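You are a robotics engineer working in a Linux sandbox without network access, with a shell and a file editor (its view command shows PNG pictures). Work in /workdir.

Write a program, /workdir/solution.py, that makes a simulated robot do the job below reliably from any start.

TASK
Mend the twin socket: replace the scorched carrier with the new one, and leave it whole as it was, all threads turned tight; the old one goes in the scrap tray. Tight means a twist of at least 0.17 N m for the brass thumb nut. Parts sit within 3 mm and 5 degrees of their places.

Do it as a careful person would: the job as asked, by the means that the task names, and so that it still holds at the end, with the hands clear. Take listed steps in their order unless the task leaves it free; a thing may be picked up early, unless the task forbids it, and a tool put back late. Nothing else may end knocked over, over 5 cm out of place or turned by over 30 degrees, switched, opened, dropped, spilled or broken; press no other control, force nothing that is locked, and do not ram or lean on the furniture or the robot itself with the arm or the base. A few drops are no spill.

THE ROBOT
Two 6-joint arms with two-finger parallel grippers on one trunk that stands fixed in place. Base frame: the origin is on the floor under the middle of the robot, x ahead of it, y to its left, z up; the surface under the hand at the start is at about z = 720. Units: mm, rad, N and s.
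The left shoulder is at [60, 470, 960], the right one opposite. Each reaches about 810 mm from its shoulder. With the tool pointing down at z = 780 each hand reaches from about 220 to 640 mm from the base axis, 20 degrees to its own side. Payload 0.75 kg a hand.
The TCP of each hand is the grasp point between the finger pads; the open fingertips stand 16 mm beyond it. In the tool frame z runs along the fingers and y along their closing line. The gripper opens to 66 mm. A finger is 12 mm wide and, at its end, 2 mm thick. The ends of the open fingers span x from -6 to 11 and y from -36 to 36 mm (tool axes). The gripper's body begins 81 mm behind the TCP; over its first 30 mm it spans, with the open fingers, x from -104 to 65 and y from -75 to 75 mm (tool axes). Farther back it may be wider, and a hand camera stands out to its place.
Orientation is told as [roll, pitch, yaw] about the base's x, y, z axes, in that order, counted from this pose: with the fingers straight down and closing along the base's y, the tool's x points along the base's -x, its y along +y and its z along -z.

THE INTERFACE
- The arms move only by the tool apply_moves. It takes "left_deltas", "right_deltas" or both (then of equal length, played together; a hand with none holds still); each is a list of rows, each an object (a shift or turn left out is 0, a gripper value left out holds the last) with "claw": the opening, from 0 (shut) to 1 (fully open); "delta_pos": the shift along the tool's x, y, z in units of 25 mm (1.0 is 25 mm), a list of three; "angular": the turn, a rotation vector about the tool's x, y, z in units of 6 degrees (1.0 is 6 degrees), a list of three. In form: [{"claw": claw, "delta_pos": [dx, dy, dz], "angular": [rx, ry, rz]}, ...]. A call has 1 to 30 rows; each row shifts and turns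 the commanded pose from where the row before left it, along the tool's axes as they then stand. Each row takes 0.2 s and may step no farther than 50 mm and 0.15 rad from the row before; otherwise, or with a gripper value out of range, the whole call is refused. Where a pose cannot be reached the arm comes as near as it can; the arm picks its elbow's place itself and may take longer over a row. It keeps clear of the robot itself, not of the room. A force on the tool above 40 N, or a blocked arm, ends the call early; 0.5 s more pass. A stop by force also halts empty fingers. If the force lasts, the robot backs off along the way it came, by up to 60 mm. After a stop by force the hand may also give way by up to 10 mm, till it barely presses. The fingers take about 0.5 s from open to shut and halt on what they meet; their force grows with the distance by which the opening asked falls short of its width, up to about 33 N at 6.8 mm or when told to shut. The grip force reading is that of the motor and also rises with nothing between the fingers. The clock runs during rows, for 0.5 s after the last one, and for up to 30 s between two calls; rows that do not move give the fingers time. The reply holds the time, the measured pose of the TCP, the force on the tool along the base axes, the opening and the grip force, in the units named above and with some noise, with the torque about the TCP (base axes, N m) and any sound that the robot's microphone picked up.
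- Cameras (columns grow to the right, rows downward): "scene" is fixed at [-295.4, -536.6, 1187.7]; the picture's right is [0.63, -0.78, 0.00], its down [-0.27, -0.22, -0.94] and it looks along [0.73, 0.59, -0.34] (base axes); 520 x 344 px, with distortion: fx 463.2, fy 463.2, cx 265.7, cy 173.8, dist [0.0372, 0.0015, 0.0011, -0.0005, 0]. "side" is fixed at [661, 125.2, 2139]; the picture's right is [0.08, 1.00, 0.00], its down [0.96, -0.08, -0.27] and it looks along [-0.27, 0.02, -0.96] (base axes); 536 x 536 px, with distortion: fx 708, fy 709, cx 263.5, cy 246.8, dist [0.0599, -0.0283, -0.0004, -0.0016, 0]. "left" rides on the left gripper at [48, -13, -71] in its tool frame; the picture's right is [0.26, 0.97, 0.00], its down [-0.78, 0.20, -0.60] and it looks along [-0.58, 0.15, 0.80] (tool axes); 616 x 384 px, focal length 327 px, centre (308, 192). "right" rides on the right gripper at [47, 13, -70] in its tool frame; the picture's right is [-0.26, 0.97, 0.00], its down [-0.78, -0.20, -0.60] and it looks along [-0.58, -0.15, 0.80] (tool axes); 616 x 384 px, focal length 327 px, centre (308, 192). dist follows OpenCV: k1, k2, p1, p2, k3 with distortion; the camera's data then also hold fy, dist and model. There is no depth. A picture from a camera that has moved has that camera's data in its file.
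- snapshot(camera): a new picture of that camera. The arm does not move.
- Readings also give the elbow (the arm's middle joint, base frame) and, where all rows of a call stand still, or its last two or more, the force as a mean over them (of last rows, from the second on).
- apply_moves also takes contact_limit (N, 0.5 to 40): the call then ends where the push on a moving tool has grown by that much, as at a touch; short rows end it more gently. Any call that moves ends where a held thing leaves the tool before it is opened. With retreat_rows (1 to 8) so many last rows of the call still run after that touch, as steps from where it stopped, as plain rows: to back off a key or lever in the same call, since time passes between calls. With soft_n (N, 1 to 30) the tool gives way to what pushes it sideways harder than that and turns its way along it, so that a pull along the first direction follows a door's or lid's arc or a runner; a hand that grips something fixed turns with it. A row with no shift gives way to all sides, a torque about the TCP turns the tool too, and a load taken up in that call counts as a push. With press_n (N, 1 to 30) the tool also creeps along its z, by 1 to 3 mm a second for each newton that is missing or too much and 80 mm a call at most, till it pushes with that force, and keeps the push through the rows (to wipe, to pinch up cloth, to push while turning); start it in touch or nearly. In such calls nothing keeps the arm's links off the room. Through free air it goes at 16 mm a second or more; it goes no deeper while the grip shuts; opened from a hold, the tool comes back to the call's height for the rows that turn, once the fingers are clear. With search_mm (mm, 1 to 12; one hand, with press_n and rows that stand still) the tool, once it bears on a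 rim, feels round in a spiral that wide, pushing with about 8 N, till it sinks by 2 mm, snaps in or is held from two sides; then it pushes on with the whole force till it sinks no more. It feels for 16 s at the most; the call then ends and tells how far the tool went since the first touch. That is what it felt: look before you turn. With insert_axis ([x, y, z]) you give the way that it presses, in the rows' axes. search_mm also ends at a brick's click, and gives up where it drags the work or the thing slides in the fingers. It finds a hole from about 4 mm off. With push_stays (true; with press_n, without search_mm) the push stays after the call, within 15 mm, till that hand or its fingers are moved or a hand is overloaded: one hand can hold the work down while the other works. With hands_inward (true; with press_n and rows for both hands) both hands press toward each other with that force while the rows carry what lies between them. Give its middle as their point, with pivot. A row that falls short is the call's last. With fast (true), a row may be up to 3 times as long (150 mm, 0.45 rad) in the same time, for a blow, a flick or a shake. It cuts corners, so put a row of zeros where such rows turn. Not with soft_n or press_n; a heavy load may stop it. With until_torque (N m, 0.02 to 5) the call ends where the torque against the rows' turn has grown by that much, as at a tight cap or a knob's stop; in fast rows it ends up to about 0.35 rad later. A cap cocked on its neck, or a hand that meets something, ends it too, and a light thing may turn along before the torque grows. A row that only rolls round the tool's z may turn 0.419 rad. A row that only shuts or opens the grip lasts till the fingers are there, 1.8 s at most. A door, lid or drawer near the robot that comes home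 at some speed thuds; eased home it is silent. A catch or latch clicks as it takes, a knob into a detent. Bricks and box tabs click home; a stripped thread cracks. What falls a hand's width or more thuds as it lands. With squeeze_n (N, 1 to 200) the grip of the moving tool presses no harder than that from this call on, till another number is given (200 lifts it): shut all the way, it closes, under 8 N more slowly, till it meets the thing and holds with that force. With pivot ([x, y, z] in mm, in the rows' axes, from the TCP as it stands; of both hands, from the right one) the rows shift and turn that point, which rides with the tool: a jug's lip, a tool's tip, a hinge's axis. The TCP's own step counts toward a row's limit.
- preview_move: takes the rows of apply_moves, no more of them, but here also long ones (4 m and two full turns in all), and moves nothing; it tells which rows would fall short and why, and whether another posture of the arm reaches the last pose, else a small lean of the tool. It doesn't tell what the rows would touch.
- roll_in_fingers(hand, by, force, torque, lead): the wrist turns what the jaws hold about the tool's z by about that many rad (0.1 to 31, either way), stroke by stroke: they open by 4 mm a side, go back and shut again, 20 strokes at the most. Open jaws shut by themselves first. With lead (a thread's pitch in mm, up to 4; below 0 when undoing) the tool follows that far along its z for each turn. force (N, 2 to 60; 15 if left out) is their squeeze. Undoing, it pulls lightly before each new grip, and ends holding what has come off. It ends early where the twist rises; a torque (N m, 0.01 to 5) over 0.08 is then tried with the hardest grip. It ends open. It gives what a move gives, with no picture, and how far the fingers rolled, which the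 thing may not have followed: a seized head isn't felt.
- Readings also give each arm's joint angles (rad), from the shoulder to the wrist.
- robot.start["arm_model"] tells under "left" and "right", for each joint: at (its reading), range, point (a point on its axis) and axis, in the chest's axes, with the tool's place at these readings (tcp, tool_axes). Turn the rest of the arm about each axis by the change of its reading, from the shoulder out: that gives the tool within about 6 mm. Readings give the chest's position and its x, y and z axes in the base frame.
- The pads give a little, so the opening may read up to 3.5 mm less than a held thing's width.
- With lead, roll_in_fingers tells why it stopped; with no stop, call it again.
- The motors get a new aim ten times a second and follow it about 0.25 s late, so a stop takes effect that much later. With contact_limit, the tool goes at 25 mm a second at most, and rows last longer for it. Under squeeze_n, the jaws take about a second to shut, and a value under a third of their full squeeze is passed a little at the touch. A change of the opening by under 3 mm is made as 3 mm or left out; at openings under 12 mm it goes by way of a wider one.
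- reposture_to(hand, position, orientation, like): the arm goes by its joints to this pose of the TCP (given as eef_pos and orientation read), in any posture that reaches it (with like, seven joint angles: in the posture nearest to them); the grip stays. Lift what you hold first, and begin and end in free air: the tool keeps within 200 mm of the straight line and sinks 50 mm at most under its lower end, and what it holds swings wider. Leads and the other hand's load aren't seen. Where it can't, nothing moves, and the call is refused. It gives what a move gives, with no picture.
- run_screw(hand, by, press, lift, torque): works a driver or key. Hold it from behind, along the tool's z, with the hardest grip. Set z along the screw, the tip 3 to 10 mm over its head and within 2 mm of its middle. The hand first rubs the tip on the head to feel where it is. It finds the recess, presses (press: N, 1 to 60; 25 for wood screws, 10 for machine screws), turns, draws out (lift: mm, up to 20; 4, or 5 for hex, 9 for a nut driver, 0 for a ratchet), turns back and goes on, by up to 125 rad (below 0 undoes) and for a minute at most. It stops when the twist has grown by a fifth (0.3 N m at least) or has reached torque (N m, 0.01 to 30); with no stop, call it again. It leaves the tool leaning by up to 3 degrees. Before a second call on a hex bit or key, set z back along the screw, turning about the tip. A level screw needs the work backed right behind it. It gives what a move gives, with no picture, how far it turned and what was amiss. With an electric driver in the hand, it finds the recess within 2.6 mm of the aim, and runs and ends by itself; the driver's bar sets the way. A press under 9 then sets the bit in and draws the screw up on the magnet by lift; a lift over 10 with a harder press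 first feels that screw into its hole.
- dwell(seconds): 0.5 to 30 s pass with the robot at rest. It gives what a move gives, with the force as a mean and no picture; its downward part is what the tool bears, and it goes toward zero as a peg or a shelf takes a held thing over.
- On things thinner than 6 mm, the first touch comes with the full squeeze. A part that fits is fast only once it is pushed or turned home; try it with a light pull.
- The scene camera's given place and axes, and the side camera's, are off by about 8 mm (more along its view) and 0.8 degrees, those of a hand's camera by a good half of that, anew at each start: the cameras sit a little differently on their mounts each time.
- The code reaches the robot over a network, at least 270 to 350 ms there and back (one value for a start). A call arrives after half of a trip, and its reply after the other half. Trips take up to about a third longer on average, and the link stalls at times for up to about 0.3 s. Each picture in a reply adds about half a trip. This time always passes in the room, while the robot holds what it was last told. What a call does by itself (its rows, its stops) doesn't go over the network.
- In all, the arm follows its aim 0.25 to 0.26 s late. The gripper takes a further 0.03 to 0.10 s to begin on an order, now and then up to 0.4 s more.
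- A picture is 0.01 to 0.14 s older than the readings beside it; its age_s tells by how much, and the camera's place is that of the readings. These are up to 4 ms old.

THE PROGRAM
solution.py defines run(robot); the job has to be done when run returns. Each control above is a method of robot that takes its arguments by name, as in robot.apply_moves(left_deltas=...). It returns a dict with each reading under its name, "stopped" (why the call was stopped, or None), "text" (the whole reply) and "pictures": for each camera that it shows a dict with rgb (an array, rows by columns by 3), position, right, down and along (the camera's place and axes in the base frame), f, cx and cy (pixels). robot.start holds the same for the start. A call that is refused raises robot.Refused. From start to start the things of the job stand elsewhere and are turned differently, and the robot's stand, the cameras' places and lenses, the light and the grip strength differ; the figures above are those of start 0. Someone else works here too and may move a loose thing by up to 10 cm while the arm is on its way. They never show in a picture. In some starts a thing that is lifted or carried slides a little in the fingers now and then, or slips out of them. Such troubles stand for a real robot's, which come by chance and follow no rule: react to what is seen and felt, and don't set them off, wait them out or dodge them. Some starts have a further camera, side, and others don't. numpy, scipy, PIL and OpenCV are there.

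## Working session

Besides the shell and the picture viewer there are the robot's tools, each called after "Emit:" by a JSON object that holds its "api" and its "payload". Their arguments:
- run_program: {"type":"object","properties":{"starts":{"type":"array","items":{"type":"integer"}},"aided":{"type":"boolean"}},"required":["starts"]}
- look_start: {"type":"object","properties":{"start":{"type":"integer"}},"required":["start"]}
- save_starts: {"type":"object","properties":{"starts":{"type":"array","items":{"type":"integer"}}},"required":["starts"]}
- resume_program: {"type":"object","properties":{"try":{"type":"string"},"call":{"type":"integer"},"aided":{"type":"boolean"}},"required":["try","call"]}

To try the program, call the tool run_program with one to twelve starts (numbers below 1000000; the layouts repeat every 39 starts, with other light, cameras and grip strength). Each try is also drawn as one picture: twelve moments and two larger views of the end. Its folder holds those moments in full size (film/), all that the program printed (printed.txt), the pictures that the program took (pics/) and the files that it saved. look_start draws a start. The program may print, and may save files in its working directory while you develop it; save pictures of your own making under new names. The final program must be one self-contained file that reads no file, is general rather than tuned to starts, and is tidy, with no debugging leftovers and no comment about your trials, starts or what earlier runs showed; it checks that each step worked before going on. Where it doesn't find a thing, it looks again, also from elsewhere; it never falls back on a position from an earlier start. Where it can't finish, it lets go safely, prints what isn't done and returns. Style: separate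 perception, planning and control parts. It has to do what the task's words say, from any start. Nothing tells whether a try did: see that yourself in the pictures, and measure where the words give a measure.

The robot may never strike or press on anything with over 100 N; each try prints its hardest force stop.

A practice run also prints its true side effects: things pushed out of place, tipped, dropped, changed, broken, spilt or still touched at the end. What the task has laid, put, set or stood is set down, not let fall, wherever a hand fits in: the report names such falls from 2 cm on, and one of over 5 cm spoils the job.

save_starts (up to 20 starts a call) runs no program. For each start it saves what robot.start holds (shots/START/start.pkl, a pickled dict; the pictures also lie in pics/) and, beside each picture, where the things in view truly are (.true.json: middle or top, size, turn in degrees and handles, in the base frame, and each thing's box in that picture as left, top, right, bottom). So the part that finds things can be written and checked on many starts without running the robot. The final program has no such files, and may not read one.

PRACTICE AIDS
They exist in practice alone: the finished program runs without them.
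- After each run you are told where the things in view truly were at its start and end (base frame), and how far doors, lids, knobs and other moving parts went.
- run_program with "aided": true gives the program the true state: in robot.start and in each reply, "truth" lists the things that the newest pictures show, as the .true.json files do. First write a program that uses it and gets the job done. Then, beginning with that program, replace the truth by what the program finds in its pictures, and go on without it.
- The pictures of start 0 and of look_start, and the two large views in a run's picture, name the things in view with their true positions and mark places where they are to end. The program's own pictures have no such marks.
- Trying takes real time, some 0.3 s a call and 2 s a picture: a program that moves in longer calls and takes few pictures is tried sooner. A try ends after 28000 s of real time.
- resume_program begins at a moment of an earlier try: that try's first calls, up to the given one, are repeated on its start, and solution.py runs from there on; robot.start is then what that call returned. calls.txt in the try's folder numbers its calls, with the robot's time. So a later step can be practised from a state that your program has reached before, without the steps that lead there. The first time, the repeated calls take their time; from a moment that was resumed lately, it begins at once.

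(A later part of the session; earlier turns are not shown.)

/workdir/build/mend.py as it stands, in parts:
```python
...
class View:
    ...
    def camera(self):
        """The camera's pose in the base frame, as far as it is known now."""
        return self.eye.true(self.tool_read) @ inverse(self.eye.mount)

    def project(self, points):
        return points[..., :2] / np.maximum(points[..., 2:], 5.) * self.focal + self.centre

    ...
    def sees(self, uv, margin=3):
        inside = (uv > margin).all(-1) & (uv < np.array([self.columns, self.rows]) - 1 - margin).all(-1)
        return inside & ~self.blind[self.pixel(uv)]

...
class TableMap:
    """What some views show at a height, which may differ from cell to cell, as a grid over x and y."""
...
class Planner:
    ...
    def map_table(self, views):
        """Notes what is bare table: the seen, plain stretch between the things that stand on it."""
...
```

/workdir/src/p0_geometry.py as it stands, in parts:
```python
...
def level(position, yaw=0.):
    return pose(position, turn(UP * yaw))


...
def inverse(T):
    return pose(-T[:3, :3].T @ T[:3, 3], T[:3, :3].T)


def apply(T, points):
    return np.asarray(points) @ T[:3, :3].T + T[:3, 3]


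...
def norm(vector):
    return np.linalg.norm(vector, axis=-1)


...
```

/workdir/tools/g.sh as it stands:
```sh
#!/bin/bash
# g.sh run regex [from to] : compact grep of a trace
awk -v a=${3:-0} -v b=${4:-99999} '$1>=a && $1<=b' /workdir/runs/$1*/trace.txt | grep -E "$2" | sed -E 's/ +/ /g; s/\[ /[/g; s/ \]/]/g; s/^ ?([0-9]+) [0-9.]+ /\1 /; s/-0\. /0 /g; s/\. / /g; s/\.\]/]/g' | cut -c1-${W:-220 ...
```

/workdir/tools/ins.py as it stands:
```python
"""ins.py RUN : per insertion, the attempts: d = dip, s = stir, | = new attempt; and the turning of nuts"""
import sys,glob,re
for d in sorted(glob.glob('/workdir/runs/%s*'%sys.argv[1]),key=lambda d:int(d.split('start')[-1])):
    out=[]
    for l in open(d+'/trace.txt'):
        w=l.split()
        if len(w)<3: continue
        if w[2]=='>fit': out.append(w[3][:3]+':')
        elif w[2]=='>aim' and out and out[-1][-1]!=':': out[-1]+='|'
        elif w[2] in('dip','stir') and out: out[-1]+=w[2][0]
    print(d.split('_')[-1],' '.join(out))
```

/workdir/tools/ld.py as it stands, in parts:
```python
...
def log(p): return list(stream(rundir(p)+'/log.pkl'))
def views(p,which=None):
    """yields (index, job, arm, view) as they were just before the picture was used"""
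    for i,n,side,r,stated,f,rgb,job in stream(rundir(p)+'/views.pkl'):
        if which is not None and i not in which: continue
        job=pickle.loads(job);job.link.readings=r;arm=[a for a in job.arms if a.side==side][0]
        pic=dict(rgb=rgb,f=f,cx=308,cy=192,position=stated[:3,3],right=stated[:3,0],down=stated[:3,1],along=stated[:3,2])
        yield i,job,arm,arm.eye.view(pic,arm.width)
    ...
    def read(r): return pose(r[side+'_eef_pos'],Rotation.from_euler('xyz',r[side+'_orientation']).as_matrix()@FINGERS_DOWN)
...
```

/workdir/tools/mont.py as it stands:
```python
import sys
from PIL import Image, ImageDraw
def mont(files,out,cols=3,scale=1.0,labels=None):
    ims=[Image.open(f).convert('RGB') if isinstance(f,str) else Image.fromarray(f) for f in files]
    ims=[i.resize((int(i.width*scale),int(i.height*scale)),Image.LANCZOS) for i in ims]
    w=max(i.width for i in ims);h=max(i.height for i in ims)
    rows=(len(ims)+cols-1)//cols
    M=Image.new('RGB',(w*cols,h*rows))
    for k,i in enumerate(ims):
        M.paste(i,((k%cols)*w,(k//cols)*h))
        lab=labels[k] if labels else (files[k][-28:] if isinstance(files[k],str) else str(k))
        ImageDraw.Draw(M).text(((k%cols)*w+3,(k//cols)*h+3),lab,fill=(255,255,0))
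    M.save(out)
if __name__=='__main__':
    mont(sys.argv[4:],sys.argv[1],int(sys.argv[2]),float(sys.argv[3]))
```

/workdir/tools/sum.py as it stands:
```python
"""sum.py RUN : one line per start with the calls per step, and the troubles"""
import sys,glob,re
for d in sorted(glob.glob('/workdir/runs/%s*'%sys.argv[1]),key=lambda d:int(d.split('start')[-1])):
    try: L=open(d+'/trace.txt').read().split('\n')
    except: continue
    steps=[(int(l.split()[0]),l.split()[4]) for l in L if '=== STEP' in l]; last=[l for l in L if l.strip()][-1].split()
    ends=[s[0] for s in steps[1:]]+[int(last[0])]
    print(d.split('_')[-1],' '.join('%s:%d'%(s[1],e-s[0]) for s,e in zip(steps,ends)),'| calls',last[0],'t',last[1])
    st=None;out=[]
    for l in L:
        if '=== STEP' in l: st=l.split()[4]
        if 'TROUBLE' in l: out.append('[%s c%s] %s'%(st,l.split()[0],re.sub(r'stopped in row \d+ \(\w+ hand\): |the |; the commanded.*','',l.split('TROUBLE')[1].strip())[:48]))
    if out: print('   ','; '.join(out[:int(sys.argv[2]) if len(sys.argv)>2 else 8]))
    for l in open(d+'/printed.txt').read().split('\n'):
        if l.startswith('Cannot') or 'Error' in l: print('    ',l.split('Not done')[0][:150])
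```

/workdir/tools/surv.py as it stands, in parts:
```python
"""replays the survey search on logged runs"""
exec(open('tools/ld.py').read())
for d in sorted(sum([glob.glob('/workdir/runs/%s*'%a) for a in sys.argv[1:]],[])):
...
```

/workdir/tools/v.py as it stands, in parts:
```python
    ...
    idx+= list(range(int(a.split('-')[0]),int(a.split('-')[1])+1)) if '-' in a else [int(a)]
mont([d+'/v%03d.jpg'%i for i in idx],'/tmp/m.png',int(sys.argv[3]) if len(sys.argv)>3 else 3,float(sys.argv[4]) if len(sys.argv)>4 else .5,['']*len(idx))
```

Emit:
{"api": "run_program", "payload": {"starts": [33,0,6,29,4,36,13,25,15,7], "aided": true}}

```text
start 33: the program ran to its end; ended at 1633 s after 930 calls; force stops 0; side effects: none; picture: runs/029_start33/film.png
truly, at the start (base frame, mm): socket block middle [571.0, 165.0, 757.0], turned -92.0 degrees; new carrier middle [355.0, 330.0, 734.0], turned 56.0 degrees; socket cover middle [571.0, 165.0, 760.0], turned -92.0 degrees; brass thumb nut middle [573.0, 225.0, 786.0], turned -92.0 degrees; brass thumb nut middle [569.0, 105.0, 786.0], turned -92.0 degrees; scrap tray top [417.0, -148.0, 724.0], turned -121.0 degrees; scrap tray middle [417.0, -148.0, 734.0], turned -121.0 degrees; clothes peg middle [410.0, 30.0, 725.0], turned -85.0 degrees; spares board middle [361.0, 394.0, 723.0], turned -105.0 degrees
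truly, at the end (base frame, mm): socket block middle [565.0, 174.0, 757.0], turned -94.0 degrees; new carrier middle [564.0, 174.0, 748.0], turned 85.0 degrees; socket cover middle [564.0, 175.0, 760.0], turned -94.0 degrees; contact bar middle [555.0, 175.0, 758.0], turned -95.0 degrees; contact bar middle [573.0, 172.0, 758.0], turned -95.0 degrees; brass thumb nut middle [569.0, 234.0, 786.0], turned 143.0 degrees; brass thumb nut middle [560.0, 114.0, 786.0], turned 23.0 degrees; scorched carrier middle [420.0, -145.0, 732.0], turned 29.0 degrees; scrap tray top [417.0, -148.0, 724.0], turned -121.0 degrees; spares board middle [361.0, 394.0, 723.0], turned -105.0 degrees; scrap tray middle [417.0, -148.0, 734.0], turned -121.0 degrees; tape drawer middle [403.0, 331.0, 606.0], slid to 0.0 (shut 0.0, open 260.0)
truly, parts that move: tape drawer slides from 0 (shut) to 260 (open) mm: 0 at the start, 0 to 0 on the way, 0 at the end; tool drawer slides from 0 (shut) to 260 (open) mm: 0 at the start, 0 to 0 on the way, 0 at the end
calls 930 pics 103 real 1707 cpu 75

start 0: the program ran to its end; ended at 1661 s after 907 calls; force stops 0; side effects: none; picture: runs/029_start0/film.png
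truly, at the start (base frame, mm): socket block middle [429.0, 2.0, 757.0], turned -96.0 degrees; new carrier middle [295.0, 258.0, 733.0], turned -101.0 degrees; socket cover middle [429.0, 2.0, 760.0], turned -96.0 degrees; contact bar middle [419.0, 3.0, 758.0], turned -96.0 degrees; contact bar middle [438.0, 1.0, 758.0], turned -96.0 degrees; brass thumb nut middle [435.0, 62.0, 786.0], turned -96.0 degrees; brass thumb nut middle [422.0, -57.0, 786.0], turned -96.0 degrees; scrap tray top [331.0, -231.0, 724.0], turned -93.0 degrees; clothes peg middle [310.0, -20.0, 725.0], turned -85.0 degrees; scrap tray middle [331.0, -231.0, 734.0], turned -93.0 degrees; spares board middle [358.0, 323.0, 723.0], turned -104.0 degrees; cream plug of the power strip middle [585.0, -85.0, 743.0], turned -139.0 degrees; leaflet middle [633.0, 353.0, 853.0], turned -96.0 degrees
truly, at the end (base frame, mm): socket block middle [441.0, -1.0, 757.0], turned -102.0 degrees; new carrier middle [441.0, 0.0, 748.0], turned 78.0 degrees; socket cover middle [441.0, -1.0, 760.0], turned -102.0 degrees; contact bar middle [432.0, 2.0, 758.0], turned -102.0 degrees; contact bar middle [450.0, -2.0, 758.0], turned -102.0 degrees; brass thumb nut middle [453.0, 58.0, 786.0], turned 172.0 degrees; brass thumb nut middle [428.0, -59.0, 786.0], turned -39.0 degrees; scorched carrier middle [335.0, -232.0, 732.0], turned 58.0 degrees; scrap tray top [331.0, -231.0, 724.0], turned -93.0 degrees; spares board middle [358.0, 323.0, 723.0], turned -104.0 degrees; scrap tray middle [331.0, -231.0, 734.0], turned -93.0 degrees; leaflet middle [633.0, 353.0, 853.0], turned -96.0 degrees
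truly, parts that move: tool drawer slides from 0 (shut) to 260 (open) mm: 0 at the start, 0 to 0 on the way, 0 at the end; tape drawer slides from 0 (shut) to 260 (open) mm: 0 at the start, 0 to 0 on the way, 0 at the end
Trying again: the thumb nut was not where it had been.
Trying again: the thumb nut is not right in its seat.
calls 907 pics 96 real 1838 cpu 67

start 6: the program ran to its end; ended at 1458 s after 814 calls; force stops 0; side effects: none; picture: runs/029_start6/film.png
truly, at the start (base frame, mm): socket block middle [433.0, 10.0, 757.0], turned -86.0 degrees; new carrier middle [262.0, 376.0, 732.0], turned -87.0 degrees; socket cover middle [433.0, 10.0, 760.0], turned -86.0 degrees; contact bar middle [423.0, 10.0, 758.0], turned -86.0 degrees; brass thumb nut middle [429.0, 70.0, 786.0], turned -86.0 degrees; brass thumb nut middle [437.0, -50.0, 786.0], turned -86.0 degrees; scrap tray top [262.0, -153.0, 724.0], turned -68.0 degrees; clothes peg middle [310.0, 30.0, 725.0], turned -85.0 degrees; scrap tray middle [262.0, -153.0, 734.0], turned -68.0 degrees; cream plug of the power strip middle [585.0, -35.0, 743.0], turned -139.0 degrees; spares board middle [326.0, 345.0, 723.0], turned -89.0 degrees; white power strip middle [740.0, -283.0, 740.0], turned -82.0 degrees; grey and orange lead of the power strip middle [745.0, -219.0, 732.0]; leaflet middle [563.0, 381.0, 853.0], turned -106.0 degrees
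truly, at the end (base frame, mm): socket block middle [444.0, 3.0, 757.0], turned -88.0 degrees; new carrier middle [443.0, 3.0, 748.0], turned 92.0 degrees; socket cover middle [444.0, 3.0, 760.0], turned -89.0 degrees; contact bar middle [434.0, 2.0, 758.0], turned -89.0 degrees; contact bar middle [453.0, 3.0, 758.0], turned -88.0 degrees; brass thumb nut middle [442.0, 63.0, 786.0], turned 40.0 degrees; brass thumb nut middle [445.0, -57.0, 786.0], turned -69.0 degrees; scorched carrier middle [262.0, -154.0, 732.0], turned -98.0 degrees; scrap tray top [262.0, -153.0, 724.0], turned -68.0 degrees; spares board middle [327.0, 345.0, 723.0], turned -89.0 degrees; leaflet middle [609.0, 373.0, 853.0], turned -96.0 degrees; scrap tray middle [262.0, -153.0, 734.0], turned -68.0 degrees
truly, parts that move: tape drawer slides from 0 (shut) to 260 (open) mm: 0 at the start, 0 to 0 on the way, 0 at the end; tool drawer slides from 0 (shut) to 260 (open) mm: 0 at the start, 0 to 0 on the way, 0 at the end
Trying again: the thumb nut was not where it had been.
Trying again: the fingers did not shut on the thumb nut.
Trying again: the thumb nut has moved.
calls 814 pics 96 real 1570 cpu 64

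start 29: the program ran to its end; ended at 1111 s after 625 calls; force stops 0; side effects: none; picture: runs/029_start29/film.png
truly, at the start (base frame, mm): socket block middle [223.0, 104.0, 757.0], turned -91.0 degrees; new carrier middle [317.0, 350.0, 734.0], turned -142.0 degrees; socket cover middle [223.0, 104.0, 760.0], turned -91.0 degrees; brass thumb nut middle [223.0, 164.0, 786.0], turned -91.0 degrees; brass thumb nut middle [222.0, 44.0, 786.0], turned -91.0 degrees; scrap tray top [336.0, -207.0, 724.0], turned -97.0 degrees; spares board middle [347.0, 311.0, 723.0], turned -85.0 degrees; leaflet middle [611.0, 319.0, 853.0], turned -99.0 degrees; clothes peg middle [310.0, -20.0, 725.0], turned -85.0 degrees; scrap tray middle [336.0, -207.0, 734.0], turned -97.0 degrees; cream plug of the power strip middle [585.0, -85.0, 743.0], turned -139.0 degrees
truly, at the end (base frame, mm): socket block middle [262.0, 124.0, 757.0], turned -87.0 degrees; new carrier middle [262.0, 124.0, 748.0], turned -86.0 degrees; socket cover middle [370.0, -15.0, 740.0], turned -89.0 degrees; contact bar middle [253.0, 126.0, 763.0], turned -86.0 degrees; contact bar middle [272.0, 124.0, 758.0], turned -86.0 degrees; brass thumb nut middle [263.0, 286.0, 726.0], turned -155.0 degrees; brass thumb nut middle [266.0, -52.0, 726.0], turned -73.0 degrees; scorched carrier middle [370.0, 129.0, 728.0], turned 32.0 degrees; scrap tray top [336.0, -207.0, 724.0], turned -97.0 degrees; spares board middle [347.0, 311.0, 723.0], turned -85.0 degrees; scrap tray middle [336.0, -207.0, 734.0], turned -97.0 degrees; leaflet middle [611.0, 319.0, 853.0], turned -99.0 degrees; tape drawer middle [303.0, 281.0, 606.0], slid to 0.0 (shut 0.0, open 260.0)
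truly, parts that move: tool drawer slides from 0 (shut) to 260 (open) mm: 0 at the start, 0 to 0 on the way, 0 at the end; tape drawer slides from 0 (shut) to 260 (open) mm: 0 at the start, 0 to 0 on the way, 0 at the end
Trying again: the new carrier is not right in its seat.
Trying again: something is in the way of the scorched carrier.
Cannot put the scorched carrier in the tray: no hand can bring the scorched carrier to the scrap tray. Not done: put the scorched carrier in the tray; put the cover on; screw a thumb nut on; screw a thumb nut on; check that the first nut is still tight; slide the socket back
calls 625 pics 88 real 1132 cpu 65

start 4: the program ran to its end; ended at 871 s after 493 calls; force stops 3, the hardest at 40 N; side effects: none; picture: runs/029_start4/film.png
truly, at the start (base frame, mm): socket block middle [463.0, -90.0, 757.0], turned -87.0 degrees; new carrier middle [301.0, 349.0, 734.0], turned -102.0 degrees; socket cover middle [463.0, -90.0, 760.0], turned -87.0 degrees; contact bar middle [454.0, -90.0, 758.0], turned -87.0 degrees; contact bar middle [473.0, -89.0, 758.0], turned -87.0 degrees; brass thumb nut middle [460.0, -30.0, 786.0], turned -87.0 degrees; brass thumb nut middle [467.0, -150.0, 786.0], turned -87.0 degrees; scrap tray top [265.0, -197.0, 724.0], turned -56.0 degrees; clothes peg middle [310.0, 30.0, 725.0], turned -85.0 degrees; scrap tray middle [265.0, -197.0, 734.0], turned -56.0 degrees; cream plug of the power strip middle [585.0, -35.0, 743.0], turned -139.0 degrees; tool drawer middle [303.0, -206.0, 606.0], slid to 0.0 (shut 0.0, open 260.0); spares board middle [329.0, 334.0, 723.0], turned -84.0 degrees; white power strip middle [740.0, -283.0, 740.0], turned -82.0 degrees; grey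 and orange lead of the power strip middle [745.0, -219.0, 732.0]
truly, at the end (base frame, mm): socket block middle [435.0, -114.0, 757.0], turned -87.0 degrees; new carrier middle [356.0, 144.0, 728.0], turned -102.0 degrees; socket cover middle [209.0, -69.0, 740.0], turned 10.0 degrees; contact bar middle [381.0, -280.0, 738.0], turned -146.0 degrees; contact bar middle [391.0, -295.0, 738.0], turned -146.0 degrees; brass thumb nut middle [261.0, 17.0, 726.0], turned 129.0 degrees; brass thumb nut middle [310.0, -56.0, 726.0], turned -179.0 degrees; scorched carrier middle [386.0, -287.0, 728.0], turned -146.0 degrees; scrap tray top [265.0, -197.0, 724.0], turned -56.0 degrees; spares board middle [329.0, 334.0, 723.0], turned -84.0 degrees; scrap tray middle [265.0, -197.0, 734.0], turned -56.0 degrees; leaflet middle [667.0, 417.0, 853.0], turned -104.0 degrees
truly, parts that move: tool drawer slides from 0 (shut) to 260 (open) mm: 0 at the start, 0 to 0 on the way, 0 at the end
Trying again: stopped in row 9 (right hand): the held thing left the tool; the commanded pose is now the measured one.
Trying again: the thumb nut has slipped out.
Trying again: something is in the way of the cover.
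Trying again: stopped in row 25 (right hand): the force on the tool passed its limit at 40 N (the readings are from after the stop); the commanded pose is now the measured one.
Trying again: stopped in row 7 (right hand): the force on the tool passed its limit at 40 N (the readings are from after the stop); the commanded pose is now the measured one.
Trying again: stopped in row 6 (right hand): the force on the tool passed its limit at 40 N (the readings are from after the stop); the commanded pose is now the measured one.
Trying again: something is in the way of the scorched carrier.
Cannot seat the new carrier: no hand can bring the new carrier to the socket. Not done: seat the new carrier; move a contact bar; move a contact bar; put the scorched carrier in the tray; put the cover on; screw a thumb nut on; screw a thumb nut on; check that the first nut is still tight; slide the socket back
calls 493 pics 65 real 889 cpu 56

start 36: the program ran to its end; ended at 924 s after 536 calls; force stops 0; side effects: none; picture: runs/029_start36/film.png
truly, at the start (base frame, mm): socket block middle [477.0, 68.0, 757.0], turned -116.0 degrees; new carrier middle [385.0, 335.0, 733.0], turned -11.0 degrees; socket cover middle [477.0, 68.0, 760.0], turned -116.0 degrees; brass thumb nut middle [504.0, 122.0, 786.0], turned -116.0 degrees; brass thumb nut middle [451.0, 14.0, 786.0], turned -116.0 degrees; scrap tray top [272.0, -134.0, 724.0], turned -88.0 degrees; clothes peg middle [360.0, 30.0, 725.0], turned -85.0 degrees; scrap tray middle [272.0, -134.0, 734.0], turned -88.0 degrees; spares board middle [314.0, 322.0, 723.0], turned -114.0 degrees; tool drawer middle [353.0, -206.0, 606.0], slid to 0.0 (shut 0.0, open 260.0); cream plug of the power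 strip middle [635.0, -35.0, 743.0], turned -139.0 degrees
truly, at the end (base frame, mm): socket block middle [464.0, 93.0, 757.0], turned -116.0 degrees; new carrier middle [465.0, 93.0, 748.0], turned 64.0 degrees; socket cover middle [271.0, 77.0, 740.0], turned -85.0 degrees; contact bar middle [288.0, 260.0, 727.0], turned 156.0 degrees; contact bar middle [473.0, 90.0, 758.0], turned -116.0 degrees; brass thumb nut middle [377.0, 199.0, 726.0], turned 121.0 degrees; brass thumb nut middle [338.0, 128.0, 726.0], turned 139.0 degrees; scorched carrier middle [270.0, 219.0, 728.0], turned 155.0 degrees; scrap tray top [272.0, -134.0, 724.0], turned -88.0 degrees; spares board middle [314.0, 322.0, 723.0], turned -114.0 degrees; leaflet middle [637.0, 427.0, 853.0], turned -86.0 degrees; scrap tray middle [272.0, -134.0, 734.0], turned -88.0 degrees; tape drawer middle [353.0, 331.0, 606.0], slid to 0.0 (shut 0.0, open 260.0)
truly, parts that move: tool drawer slides from 0 (shut) to 260 (open) mm: 0 at the start, 0 to 0 on the way, 0 at the end; tape drawer slides from 0 (shut) to 260 (open) mm: 0 at the start, 0 to 0 on the way, 0 at the end
Trying again: stopped in row 7 (left hand): the held thing left the tool; the commanded pose is now the measured one.
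Trying again: the contact bar has slipped out.
Trying again: the contact bar was not where it had been.
Trying again: the contact bar was not where it had been.
Trying again: the contact bar was not where it had been.
Trying again: the contact bar was not where it had been.
Trying again: the contact bar was not where it had been.
Trying again: the contact bar was not where it had been.
Cannot move a contact bar: it did not work after several tries. Not done: move a contact bar; put the scorched carrier in the tray; put the cover on; screw a thumb nut on; screw a thumb nut on; check that the first nut is still tight; slide the socket back
calls 536 pics 82 real 867 cpu 61

start 13: the program ran to its end; ended at 1393 s after 781 calls; force stops 0; side effects: none; picture: runs/029_start13/film.png
truly, at the start (base frame, mm): socket block middle [508.0, 183.0, 757.0], turned -102.0 degrees; new carrier middle [351.0, 457.0, 734.0], turned 84.0 degrees; socket cover middle [508.0, 183.0, 760.0], turned -102.0 degrees; brass thumb nut middle [520.0, 242.0, 786.0], turned -102.0 degrees; brass thumb nut middle [496.0, 124.0, 786.0], turned -102.0 degrees; scrap tray top [339.0, -128.0, 724.0], turned -76.0 degrees; scrap tray middle [339.0, -128.0, 734.0], turned -76.0 degrees; clothes peg middle [410.0, 30.0, 725.0], turned -85.0 degrees; spares board middle [376.0, 409.0, 723.0], turned -110.0 degrees
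truly, at the end (base frame, mm): socket block middle [506.0, 182.0, 757.0], turned -102.0 degrees; new carrier middle [506.0, 182.0, 748.0], turned 78.0 degrees; socket cover middle [506.0, 183.0, 760.0], turned -103.0 degrees; contact bar middle [496.0, 184.0, 758.0], turned -103.0 degrees; contact bar middle [514.0, 180.0, 758.0], turned -102.0 degrees; brass thumb nut middle [519.0, 241.0, 786.0], turned -136.0 degrees; brass thumb nut middle [493.0, 124.0, 786.0], turned -2.0 degrees; scorched carrier middle [341.0, -127.0, 732.0], turned 43.0 degrees; scrap tray top [339.0, -128.0, 724.0], turned -76.0 degrees; spares board middle [376.0, 409.0, 723.0], turned -110.0 degrees; scrap tray middle [339.0, -128.0, 734.0], turned -76.0 degrees; tape drawer middle [403.0, 331.0, 606.0], slid to 0.0 (shut 0.0, open 260.0)
truly, parts that move: tape drawer slides from 0 (shut) to 260 (open) mm: 0 at the start, 0 to 0 on the way, 0 at the end; tool drawer slides from 0 (shut) to 260 (open) mm: 0 at the start, 0 to 0 on the way, 0 at the end
Trying again: the thumb nut was not where it had been.
calls 781 pics 93 real 1489 cpu 61

start 25: the program ran to its end; ended at 1601 s after 923 calls; force stops 0; side effects: none; picture: runs/029_start25/film.png
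truly, at the start (base frame, mm): socket block middle [431.0, 138.0, 757.0], turned -92.0 degrees; new carrier middle [259.0, 449.0, 734.0], turned 120.0 degrees; socket cover middle [431.0, 138.0, 760.0], turned -92.0 degrees; contact bar middle [421.0, 138.0, 758.0], turned -92.0 degrees; contact bar middle [440.0, 138.0, 758.0], turned -92.0 degrees; brass thumb nut middle [432.0, 198.0, 786.0], turned -92.0 degrees; brass thumb nut middle [429.0, 78.0, 786.0], turned -92.0 degrees; scrap tray top [320.0, -102.0, 724.0], turned -123.0 degrees; scrap tray middle [320.0, -102.0, 734.0], turned -123.0 degrees; clothes peg middle [310.0, 130.0, 725.0], turned -85.0 degrees; leaflet middle [530.0, 520.0, 853.0], turned -84.0 degrees; spares board middle [223.0, 485.0, 723.0], turned -83.0 degrees; cream plug of the power strip middle [585.0, 65.0, 743.0], turned -139.0 degrees
truly, at the end (base frame, mm): socket block middle [435.0, 125.0, 757.0], turned -92.0 degrees; new carrier middle [435.0, 126.0, 748.0], turned -92.0 degrees; socket cover middle [435.0, 126.0, 760.0], turned -92.0 degrees; contact bar middle [425.0, 126.0, 758.0], turned -92.0 degrees; contact bar middle [444.0, 125.0, 758.0], turned -92.0 degrees; brass thumb nut middle [436.0, 185.0, 786.0], turned 130.0 degrees; brass thumb nut middle [433.0, 65.0, 786.0], turned -44.0 degrees; scorched carrier middle [326.0, -101.0, 732.0], turned 56.0 degrees; scrap tray top [320.0, -102.0, 724.0], turned -123.0 degrees; spares board middle [229.0, 488.0, 723.0], turned -82.0 degrees; leaflet middle [530.0, 520.0, 853.0], turned -84.0 degrees; tape drawer middle [303.0, 431.0, 606.0], slid to 0.0 (shut 0.0, open 260.0); clothes peg middle [310.0, 130.0, 725.0], turned -85.0 degrees; scrap tray middle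 [320.0, -102.0, 734.0], turned -123.0 degrees
truly, parts that move: tape drawer slides from 0 (shut) to 260 (open) mm: 0 at the start, 0 to 0 on the way, 0 at the end; tool drawer slides from 0 (shut) to 260 (open) mm: 0 at the start, 0 to 0 on the way, 0 at the end
Trying again: the fingers did not get round the new carrier.
Trying again: the new carrier is not right in its seat.
Trying again: stopped in row 5 (left hand): the held thing left the tool; the commanded pose is now the measured one.
Trying again: the thumb nut has slipped out.
calls 923 pics 109 real 1792 cpu 75

start 15: the program ran to its end; ended at 1356 s after 752 calls; force stops 0; side effects: none; picture: runs/029_start15/film.png
truly, at the start (base frame, mm): socket block middle [414.0, 113.0, 757.0], turned -87.0 degrees; new carrier middle [251.0, 428.0, 734.0], turned 20.0 degrees; socket cover middle [414.0, 113.0, 760.0], turned -87.0 degrees; contact bar middle [404.0, 112.0, 758.0], turned -87.0 degrees; contact bar middle [423.0, 113.0, 758.0], turned -87.0 degrees; brass thumb nut middle [411.0, 173.0, 786.0], turned -87.0 degrees; brass thumb nut middle [417.0, 53.0, 786.0], turned -87.0 degrees; scrap tray top [287.0, -134.0, 724.0], turned -124.0 degrees; scrap tray middle [287.0, -134.0, 734.0], turned -124.0 degrees; clothes peg middle [310.0, 30.0, 725.0], turned -85.0 degrees; spares board middle [295.0, 429.0, 723.0], turned -76.0 degrees; leaflet middle [661.0, 383.0, 853.0], turned -107.0 degrees
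truly, at the end (base frame, mm): socket block middle [409.0, 111.0, 757.0], turned -88.0 degrees; new carrier middle [409.0, 111.0, 748.0], turned 92.0 degrees; socket cover middle [409.0, 111.0, 760.0], turned -88.0 degrees; contact bar middle [399.0, 110.0, 758.0], turned -88.0 degrees; contact bar middle [419.0, 111.0, 758.0], turned -88.0 degrees; brass thumb nut middle [407.0, 171.0, 786.0], turned -155.0 degrees; brass thumb nut middle [411.0, 51.0, 786.0], turned -36.0 degrees; scorched carrier middle [286.0, -135.0, 732.0], turned -122.0 degrees; scrap tray top [287.0, -134.0, 724.0], turned -124.0 degrees; spares board middle [295.0, 429.0, 723.0], turned -76.0 degrees; scrap tray middle [287.0, -134.0, 734.0], turned -124.0 degrees; tape drawer middle [303.0, 331.0, 606.0], slid to 0.0 (shut 0.0, open 260.0); leaflet middle [661.0, 383.0, 853.0], turned -107.0 degrees
truly, parts that move: tape drawer slides from 0 (shut) to 260 (open) mm: 0 at the start, 0 to 0 on the way, 0 at the end; tool drawer slides from 0 (shut) to 260 (open) mm: 0 at the start, 0 to 0 on the way, 0 at the end
calls 752 pics 90 real 1490 cpu 61

start 7: the program ran to its end; ended at 1574 s after 891 calls; force stops 0; side effects: none; picture: runs/029_start7/film.png
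truly, at the start (base frame, mm): socket block middle [381.0, 194.0, 757.0], turned -73.0 degrees; new carrier middle [344.0, 386.0, 734.0], turned -21.0 degrees; socket cover middle [381.0, 194.0, 760.0], turned -73.0 degrees; contact bar middle [390.0, 197.0, 758.0], turned -73.0 degrees; brass thumb nut middle [364.0, 252.0, 786.0], turned -73.0 degrees; brass thumb nut middle [398.0, 137.0, 786.0], turned -73.0 degrees; scrap tray top [413.0, -138.0, 724.0], turned -72.0 degrees; spares board middle [392.0, 383.0, 723.0], turned -92.0 degrees; clothes peg middle [410.0, 30.0, 725.0], turned -85.0 degrees; scrap tray middle [413.0, -138.0, 734.0], turned -72.0 degrees; leaflet middle [626.0, 345.0, 853.0], turned -93.0 degrees; tape drawer middle [403.0, 331.0, 606.0], slid to 0.0 (shut 0.0, open 260.0); cream plug of the power strip middle [685.0, -35.0, 743.0], turned -139.0 degrees; tool drawer middle [403.0, -206.0, 606.0], slid to 0.0 (shut 0.0, open 260.0)
truly, at the end (base frame, mm): socket block middle [394.0, 184.0, 757.0], turned -72.0 degrees; new carrier middle [394.0, 184.0, 748.0], turned -72.0 degrees; socket cover middle [394.0, 185.0, 760.0], turned -72.0 degrees; brass thumb nut middle [375.0, 242.0, 786.0], turned 163.0 degrees; brass thumb nut middle [413.0, 127.0, 786.0], turned 156.0 degrees; scorched carrier middle [417.0, -134.0, 732.0], turned 138.0 degrees; scrap tray top [414.0, -137.0, 724.0], turned -72.0 degrees; spares board middle [392.0, 383.0, 723.0], turned -92.0 degrees; leaflet middle [626.0, 345.0, 853.0], turned -93.0 degrees; tape drawer middle [403.0, 331.0, 606.0], slid to 0.0 (shut 0.0, open 260.0); scrap tray middle [414.0, -137.0, 734.0], turned -72.0 degrees
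truly, parts that move: tape drawer slides from 0 (shut) to 260 (open) mm: 0 at the start, 0 to 0 on the way, 0 at the end; tool drawer slides from 0 (shut) to 260 (open) mm: 0 at the start, 0 to 0 on the way, 0 at the end
Trying again: the new carrier is not right in its seat.
Trying again: something is in the way of the scorched carrier.
calls 891 pics 104 real 1695 cpu 72
```

```bash
cd /workdir && python3 tools/sum.py 029 0 | grep start; python3 tools/ins.py 029; python3 - <<'E'
exec(open('tools/ld.py').read())
# when did the leaflet and board move?
for run in ('027_start6','029_start6','029_start25'):
    last={}
    for n,c,k,r in log(run):
        for t in r.get('truth',[]):
            if t['name'] in('leaflet','spares board','clothes peg') and 'centre' in t:
                if t['name'] in last and norm(np.subtract(t['centre'],last[t['name']][1]))>2: print(run,t['name'],'between',last[t['name']][0],n,last[t['name']][1],t['centre'])
                last[t['name']]=n,t['centre']
E
W=130 tools/g.sh 029_start6 "travel|=== STEP" 195 345 | sed -E 's/left \[[^]]*\] posture \[[^]]*\]//; s/ q7.*//; s/real.*//' | tr '\n' ';' | cut -c1-1800
```

```text
start0 0:30 1:0 2:81 3:99 4:38 5:31 6:45 7:40 8:38 9:42 10:58 11:197 12:176 13:28 14:0 15:2 16:2 | calls 907 t 1660.9
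start4 0:30 1:22 2:111 3:94 4:54 5:48 6:130 7:2 8:2 | calls 493 t 871.0
start6 0:30 1:0 2:88 3:104 4:31 5:37 6:41 7:35 8:32 9:37 10:53 11:154 12:142 13:26 14:0 15:2 16:2 | calls 814 t 1457.4
start7 0:30 1:0 2:89 3:95 4:36 5:32 6:86 7:36 8:34 9:82 10:50 11:163 12:124 13:30 14:0 15:2 16:2 | calls 891 t 1573.4
start13 0:30 1:0 2:85 3:81 4:34 5:35 6:49 7:34 8:33 9:33 10:51 11:141 12:143 13:28 14:0 15:2 16:2 | calls 781 t 1392.7
start15 0:30 1:0 2:92 3:91 4:31 5:29 6:41 7:33 8:37 9:38 10:46 11:130 12:127 13:23 14:0 15:2 16:2 | calls 752 t 1355.4
start25 0:30 1:0 2:84 3:83 4:34 5:32 6:99 7:51 8:32 9:34 10:45 11:236 12:135 13:24 14:0 15:2 16:2 | calls 923 t 1600.9
start29 0:30 1:39 2:83 3:97 4:29 5:35 6:86 7:51 8:35 9:136 10:2 11:2 | calls 625 t 1111.0
start33 0:30 1:22 2:102 3:93 4:32 5:32 6:43 7:34 8:35 9:77 10:56 11:183 12:138 13:28 14:21 15:2 16:2 | calls 930 t 1632.6
start36 0:30 1:24 2:121 3:117 4:34 5:32 6:38 7:40 8:96 9:2 10:2 | calls 536 t 923.9
start0 new:d con:dss con:ds cov:ddsd thu: thu:ds thu:dss
start4 new:
start6 new:d con:ds con:d cov:ddds thu: thu: thu: thu:ds thu:d
start7 new:dss new:ds con:d con:d cov:ddd thu:d thu:ds
start13 new:dss con:d con:d cov:dddss thu:ds thu: thu:dss
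start15 new:d con:ds con:ds cov:ddd thu:ds thu:ds
start25 new: new:d new:d con:dss|ds con:d cov:ddd thu: thu:d thu:ds
start29 new:ds new:d con:dss|dss con:dsss
start33 new:d con:ds con:d cov:dsdsd thu:d thu:d
start36 new:d con:d con: con: con: con: con: con: con:
027_start6 leaflet between 282 283 [563.0, 381.0, 853.0] [576.0, 373.0, 853.0]
027_start6 leaflet between 284 285 [576.0, 373.0, 853.0] [580.0, 372.0, 853.0]
029_start6 leaflet between 278 279 [563.0, 381.0, 853.0] [583.0, 375.0, 853.0]
029_start6 leaflet between 342 343 [588.0, 375.0, 853.0] [590.0, 374.0, 853.0]
029_start6 leaflet between 404 405 [590.0, 374.0, 853.0] [601.0, 373.0, 853.0]
029_start6 leaflet between 409 410 [601.0, 373.0, 853.0] [604.0, 373.0, 853.0]
029_start6 leaflet between 410 411 [604.0, 373.0, 853.0] [607.0, 373.0, 853.0]
029_start6 leaflet between 411 412 [607.0, 373.0, 853.0] [609.0, 372.0, 853.0]
029_start25 spares board between 297 298 [225.0, 485.0, 723.0] [229.0, 488.0, 723.0]
212 travel 3 h 828  l at [348.5 168 759.7];222 === STEP 4 call 222 ;225 travel 3 h 837  l at [433.6 12.9 828.4];244 travel 4 h 844  l at [277.1 163.2 775.5];253 === STEP 5 call 253 ;257 travel 4 h 837  l at [434.2 12.2 808.2];279 travel 5 h 830  l at [364.2 239 760.9];290 === STEP 6 call 290 ;293 travel 3 h 799  l at [261.6 369.3 789.6];315 travel 4 h 831  l at [432.4 12.6 776.7];318 travel 3 h 829  l at [390.3 6.7 776.8];331 === STEP 7 call 331 ;335 travel 4 h 837  l at [368.7 228.4 800];
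```

```bash
cd /workdir && cat > tools/tmap.py <<'E'
"""tmap.py run... : the table as the survey saw it, with clutter, unsure and the true things"""
exec(open('tools/ld.py').read())
ims=[]
for run in sys.argv[1:]:
    V=list(views(run,range(1,12)));job=V[-1][1];vs=[]
    for i,j,a,v in V[:10]:
        v.eye=[x for x in job.arms if x.side==a.side][0].eye; vs.append(v)
    P=job.planner;P.map_table(vs)
    pts=np.dstack([TableMap.POINTS,np.full(P.clutter.shape,723.)]);tot=0;W=1e-12
    for v in vs:
        l=apply(inverse(v.camera),pts);uv=v.project(l).astype(np.float32);st=(v.camera[2,3]-723)/norm(l);w=v.sees(uv)*(l[...,2]>0)*(st>.5)*st**16
        tot=tot+cv2.remap(v.rgb,uv[...,0],uv[...,1],1)*w[...,None];W=W+w
    im=cv2.resize((tot/W[...,None]).astype(np.uint8),None,fx=2,fy=2)
    for g,c in((P.clutter>.5,(255,0,255)),(P.unsure>.35,(0,255,255))):
        cv2.drawContours(im,cv2.findContours(cv2.resize(g.astype(np.uint8),None,fx=2,fy=2),cv2.RETR_LIST,1)[0],-1,c,1)
    tr={}
    for n,c,k,r in log(run)[:100]:
        for t in r.get('truth',[]):
            if 'centre' in t: tr.setdefault(t['name'],t)
    for nm in('leaflet','clothes peg'):
        if nm in tr:
            t=tr[nm];c=apply(level(t['centre'],np.radians(t['yaw'])),np.array([(-1,-1,0),(1,-1,0),(1,1,0),(-1,1,0)])*t['size']/2)[:,:2]
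            cv2.polylines(im,[((c-TableMap.POINTS[0,0])/1.5)[:,::-1].astype(np.int32)],True,(0,255,0),1)
    cv2.putText(im,run,(4,18),0,.6,(255,255,0),2);ims.append(im)
ims+=[ims[0]*0]*(len(ims)%2)
cv2.imwrite('/tmp/m.png',np.vstack([np.hstack(ims[k:k+2]) for k in range(0,len(ims),2)])[...,::-1])
E
python3 tools/tmap.py 029_start6 029_start4 029_start25 029_start7
```

```text
(no output)
```

View /tmp/m.png

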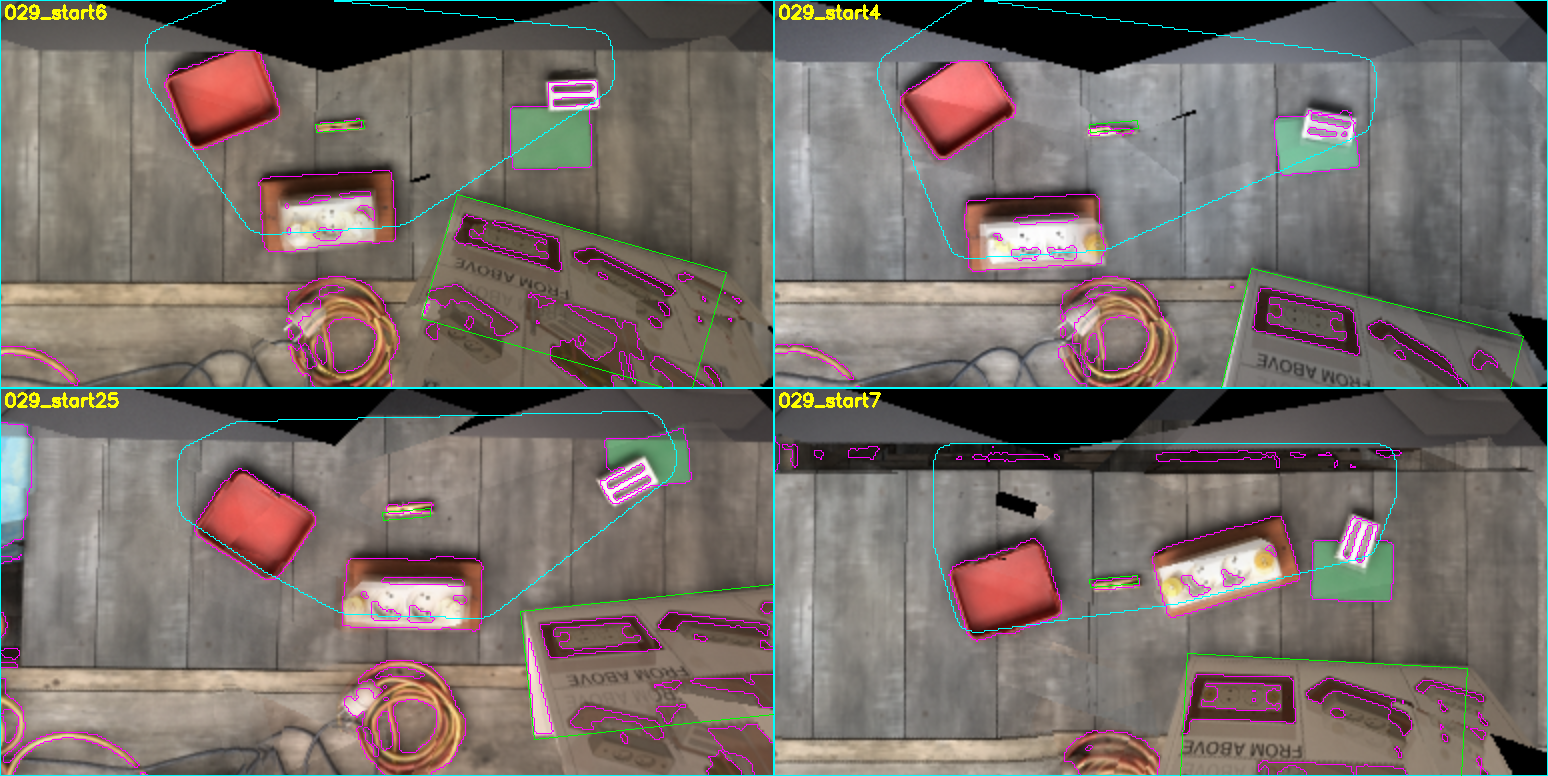

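```bash
cd /workdir && cat > tools/tr.sh <<'E'
#!/bin/bash
# tr.sh run n-th-trouble-regex before : the lines that lead up to each matching trouble
W=400 tools/g.sh $1 "TROUBLE|lower|measure|track|search|dip|stir|rise|grip|plan park|STOP" | sed -E 's/ q7 [-0-9.]* F \[[^]]*\] Mz [-0-9.]*//; s/eye \[[^]]*\]//; s/TRUE/T/g; s/left \[([-0-9. ]{0,14})[^]]*\]/left \1/' | grep -m ${4:-1} -B ${3:-4} -A ${5:-0} -E "TROUBLE.*$2" | cut -c1-${W:-165}
E
chmod +x tools/tr.sh; for a in "4 way 3" "7 way 3" "29 way 3" "7 right 5" "29 right 5" "25 right 5" "0 right 4" "25 round 4" "6 shut 4"; do set -- $a; echo "== $a"; tools/tr.sh 029_start$1 $2 $3; done
```

```text
== 4 way 3
277 rise 7 r at [440.5 -114.1 844.5] w 57.4 T [439, -113, 828] y-87 t0 err [0.1 -1.3 0.2] -0.7
281 measure cover ok 0.83/97 d [-5.2 0.1 -0.4 -0.3 11.1 0.5] local [5.3 0.1 36.8] T [252, 83, 766] y-147 t10 err [5.7 -3.6 0.7] -0.7
290 lower 1 left 18.3 -4.5 11.1 r at [256.9 78.3 768.2] w 57.4 T [251, 84, 753] y-147 t9 err [7.7 -4.5 -1.8] -1.5
290 !!! TROUBLE something is in the way of the cover
== 7 way 3
459 plan parking [372 -12 720] 
460 rise 78 l at [278.7 335 830] w 41.5 T [278, 333, 817] y-41 t1 err [-1.4 3.5 0.1] 0.2
466 lower 1 left 1.1 -1.4 9.2 - l at [374.8 -11.4 750.6] w 41.5 T [376, -18, 739] y49 t0 err [-2.8 4.5 -1.3] 0.5
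466 !!! TROUBLE something is in the way of the scorched carrier
== 29 way 3
508 plan parking [252 -120 720] 
509 rise 77 l at [266.7 412.2 828.6] w 41.6 T [260, 403, 818] y32 t1 err [3 6.8 -1.3] -0.6
515 lower 1 left 1.3 -2 8.3 -10 l at [255.4 -118.1 748.7] w 41.6 T [252, -122, 737] y61 t1 err [1.4 -0.1 -0.2] 0.7
515 !!! TROUBLE something is in the way of the scorched carrier
== 7 right 5
318 stir [3.8 0.1 2 -0.1 -0.8 0.2] Fz 11 T [389, 189, 752] y-71 t5 e T [390, 185, 757] y-7
320 grip 57.0 l at [387.9 190.2 762.5] w 56.5
321 rise 28 l at [388.4 189.7 791.4] w 56.5 
322 track socket ok 0.64/323 d [2.6 -0.3 0 0 0 -0.1]  T [391, 185, 757] y-71 t0 err [-3.9 7.4 0] 0.5
322 measure new carrier ok 0.95/200 d [1.6 -0.3 0.4 -0.9 -5.1 0.7] local [1.6 -0.3 20.4] T [390, 189, 752] y-71 t5 err [-3 4.2 -3.1] 1.2
322 !!! TROUBLE the new carrier is not right in its seat
== 29 right 5
351 stir [0.3 0.2 2 0.1 -0.1 0.2] Fz 15 T [266, 118, 751] y-88 t5 e T [266, 119, 757] y-8
353 grip 57.0 l at [266.8 123.1 762.8] w 56.8
354 rise 28 l at [266.4 123.8 789.8] w 56.8 
355 track socket ok 0.77/322 d [0 -0.1 0 0 0 0]  T [266, 119, 757] y-88 t0 err [1 2.8 -0] -0.5
355 measure new carrier ok 0.94/210 d [-0.2 0.2 1 0.9 4.4 0.3] local [-0.2 0.2 21] T [266, 118, 751] y-88 t5 err [0.9 4.2 -1.5] -0.1
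355 !!! TROUBLE the new carrier is not right in its seat
== 25 right 5
321 lower 1 left 1.6 -1 1 -4.4  l at [432 143.2 763.5] w 42.5 T [434, 130, 753] y-92 t5 err [-3.1 9.2 -3.5] -0.5
323 grip 57.0 l at [432.7 143.1 763.6] w 57.5
324 rise 28 l at [433.6 143.4 792.1] w 57.5 
325 track socket ok 0.60/326 d [0.7 -1.2 0 0 0 0.3]  T [431, 130, 757] y-91 t0 err [-1.1 9 0.1] -0.9
325 measure new carrier ok 0.90/205 d [-0.2 2.9 1.4 8.3 0.6 -0.5] local [0.2 -2.9 21.4] T [434, 130, 752] y-91 t9 err [-2.4 9.1 -2.1] -1.4
325 !!! TROUBLE the new carrier is not right in its seat
== 0 right 4
546 grip 36.0 r at [418.1 -64.6 809.3] w 36.3
547 rise 23 r at [417.2 -64.8 831] w 36.3 
548 track socket ok 0.87/256 d [-0.7 0.2 0 0 0 -0.2]  T [431, -5, 757] y-96 t0 err [-2.4 2.6 0.1] 0.3
548 measure thumb nut ok 0.87/69 d [1 -0.3 -1.3 -2.3 -3.7 0] local [-59.7 1 64.7] T [424, -65, 792] y-14 t0 err [-2 3 -1.2] 8.4
548 !!! TROUBLE the thumb nut is not right in its seat
== 25 round 4
269 track new carrier ok 0.78/190 d [-0.1 3.3 0.7 5.4 1.4 0.3]  T [259, 449, 734] y120 t0 err [-0.9 11.1 -7.7] -0.4
273 track new carrier ok 0.73/210 d [-0.6 -0.1 0.4 0.5 0.8 -0.1]  T [259, 449, 734] y120 t0 err [-0.6 10.7 -7.3] -0.5
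278 lower 3 left 1.7 -0.2 4.6 - l at [261.1 456.7 743.4] w 65.5 
279 rise 15 l at [260.4 456.5 759.5] w 65.7 
279 !!! TROUBLE the fingers did not get round the new carrier
== 6 shut 4
508 track thumb nut ok 0.81/74 d [0.3 -0.4 0 0 0 -14.8]  T [261, 69, 726] y-142 t0 err [-11.2 0.5 0.1] 1.1
511 lower 2 left 1.5 1.3 0.8 5. r at [251.3 70.8 741.7] w 36.1 
518 grip 0 r at [250.2 70 740.2] w 0.0
519 grip 36.0 r at [250.2 69.5 739.2] w 36.0
519 !!! TROUBLE the fingers did not shut on the thumb nut
```

```bash
cd /workdir && f(){ W=400 tools/g.sh "$@" | sed -E 's/ q7 [-0-9.]* F \[[^]]*\] Mz [-0-9.]*//; s/eye \[[^]]*\]//; s/TRUE/T/g' | cut -c1-150; }; f 029_start29 "look|measure contact|lower|stir|grip" 425 487 | tail -22; echo; f 029_start6 "look|plan|search|track" 495 530|tail -12; f 029_start36 "look|search|rise|STOP" 455 475
```

```text
446 lower 3 left [0.9 -0.4 -1.1 -2.6 -5 0.9] l at [275.6 121 773.8] w 7.3 T [273, 123, 758] y-87 t1 err [2.5 1.2 -1.3] -0.9
448 grip 14.5 l at [275.9 121.1 774] w 14.2
450 look 61 l at [276.2 119.8 797.9] w 14.2
450 measure contact bar ok 0.88/74 d [-0.6 -0.1 -0.3 0 0.8 0] local [-0.6 -9.6 7.7] T [272, 123, 758] y-87 t0 err [2.1 1.5 -0.6] 0.2
455 grip 14.5 l at [271.4 401.3 799.8] w 14.2
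456 look 62 l at [271.4 401.3 799.8] w 14.2
458 look 63 l at [270.2 402.2 769.9] w 14.2
462 lower 2 left [2.5 -0.4 0.8 -0.9 -10.9 -0.4] l at [273.2 401.4 757.2] w 14.2 
467 grip 0 l at [270.4 402 755.8] w 7.3
469 look 64 l at [271.3 402 771.8] w 7.3
469 measure contact bar ok 0.76/56 d [-2.1 -0.1 -0.4 0.6 4.7 -1] local [-4.7 0.1 27.8] T [267, 395, 754] y32 t1 err [4.2 7.1 -0.4] -1.1
474 look 65 l at [255.2 122.5 800.2] w 7.3
474 measure contact bar ok 0.78/54 d [0 -0.3 0.2 -0.5 0.6 -1] local [-4.7 0.3 27.6] T [251, 125, 783] y-85 t7 err [4.4 -0.9 -0.7] -1.7
476 look 66 l at [256 120.9 788.7] w 7.3
476 measure contact bar ok 0.83/53 d [-0.2 0.1 0.1 0.2 0.1 -0.9] local [-4.9 -0.1 27.4] T [253, 122, 771] y-86 t8 err [2.8 0.3 -0.1] -1.0
478 stir [2 0.8 7.9 0.2 -0.4 -0.1] Fz 8 T [252, 125, 767] y-86 t1 e T [263, 124, 757] y-8
479 stir [2.5 0.3 3.6 0.3 -0.5 -0.2] Fz 4 T [252, 126, 763] y-86 t10 T [262, 124, 757] y-8
480 lower 1 left [0.2 -0.4 3.5 -2 -0.2 0.1] l at [255.5 123.6 779] w 7.3 T [253, 126, 763] y-86 t9 err [2.2 -0.6 -1.8] -1.1
481 stir [1.9 0.1 3.5 0.3 -0.4 -0.2] Fz 12 T [253, 126, 763] y-86 t9 e T [262, 124, 757] y-8
483 grip 14.5 l at [255.8 123.5 779.1] w 14.2
485 look 67 l at [256.1 122.2 803.5] w 14.2
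485 measure contact bar ok 0.89/93 d [1.1 -0.8 1 0.7 -0.5 -1.1] local [1.1 8.7 9] T [253, 126, 763] y-86 t9 err [2.8 -1.5 -4.3] -1.2

519 plan grasp (3.17,right,[0 0 20.8]) lean 0
519 plan grasp (6.63,right,[0 0 20.8]) lean 0
519 plan grasp (1.13,left,[0 0 20.8]) lean 0
523 look 69 r at [250.4 70.4 788] w 36.0
523 track thumb nut ok 0.84/75 d [-6.1 -31.3 0 0 0 1.3]  T [278, 42, 726] y-65 t0 err [-13.1 -0.6 0.1] -74.6
523 plan grasp (3.08,right,[0 0 20.8]) lean 0
523 plan grasp (4.47,right,[0 0 20.8]) lean 0
523 plan grasp (0.05,left,[0 0 20.8]) lean 0
526 look 70 r at [265 39.8 784] w 36.0
526 track thumb nut ok 0.80/74 d [0.1 0.1 0 0 0 -1.1]  T [278, 42, 726] y-65 t0 err [-13.1 -0.5 0.1] -75.7
529 look 71 r at [264.9 41.3 753.7] w 36.0
529 track thumb nut ok 0.80/74 d [0.3 -0.4 0 0 0 -4.5]  T [278, 42, 726] y-65 t0 err [-12.6 -0.6 0.1] -80.2
456 look 53 l at [241.4 267.9 930.1] w 65.9
456 search contact bar FAIL 0.15/112 d [0 0 0 0 0 0] local [270.2 235.9 720] T [288, 260, 727] y156 t111 err [-17.8 -24.1 3] -2.7
458 look 54 l at [168.8 274.7 980.4] w 65.9
460 look 55 l at [260.6 342.4 978.3] w 65.9
463 look 56 l at [271 193 977.1] w 65.9
463 search contact bar FAIL 0.13/128 d [0 0 0 0 0 0] local [270.2 235.9 720] T [288, 260, 727] y156 t111 err [-17.8 -24.1 3] -2.7
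465 look 57 l at [171 342.7 1049.7] w 65.9
468 look 58 l at [137.1 148.8 1048.9] w 65.9
470 look 59 l at [295.4 264.9 1049.9] w 65.9
470 search contact bar FAIL 0.31/128 d [0 0 0 0 0 0] local [270.2 235.9 720] T [288, 260, 727] y156 t111 err [-17.8 -24.1 3] -2.7
473 look 60 l at [160.1 269.1 1060.2] w 65.9
475 look 61 l at [258.1 269.7 1059.8] w 65.9
```

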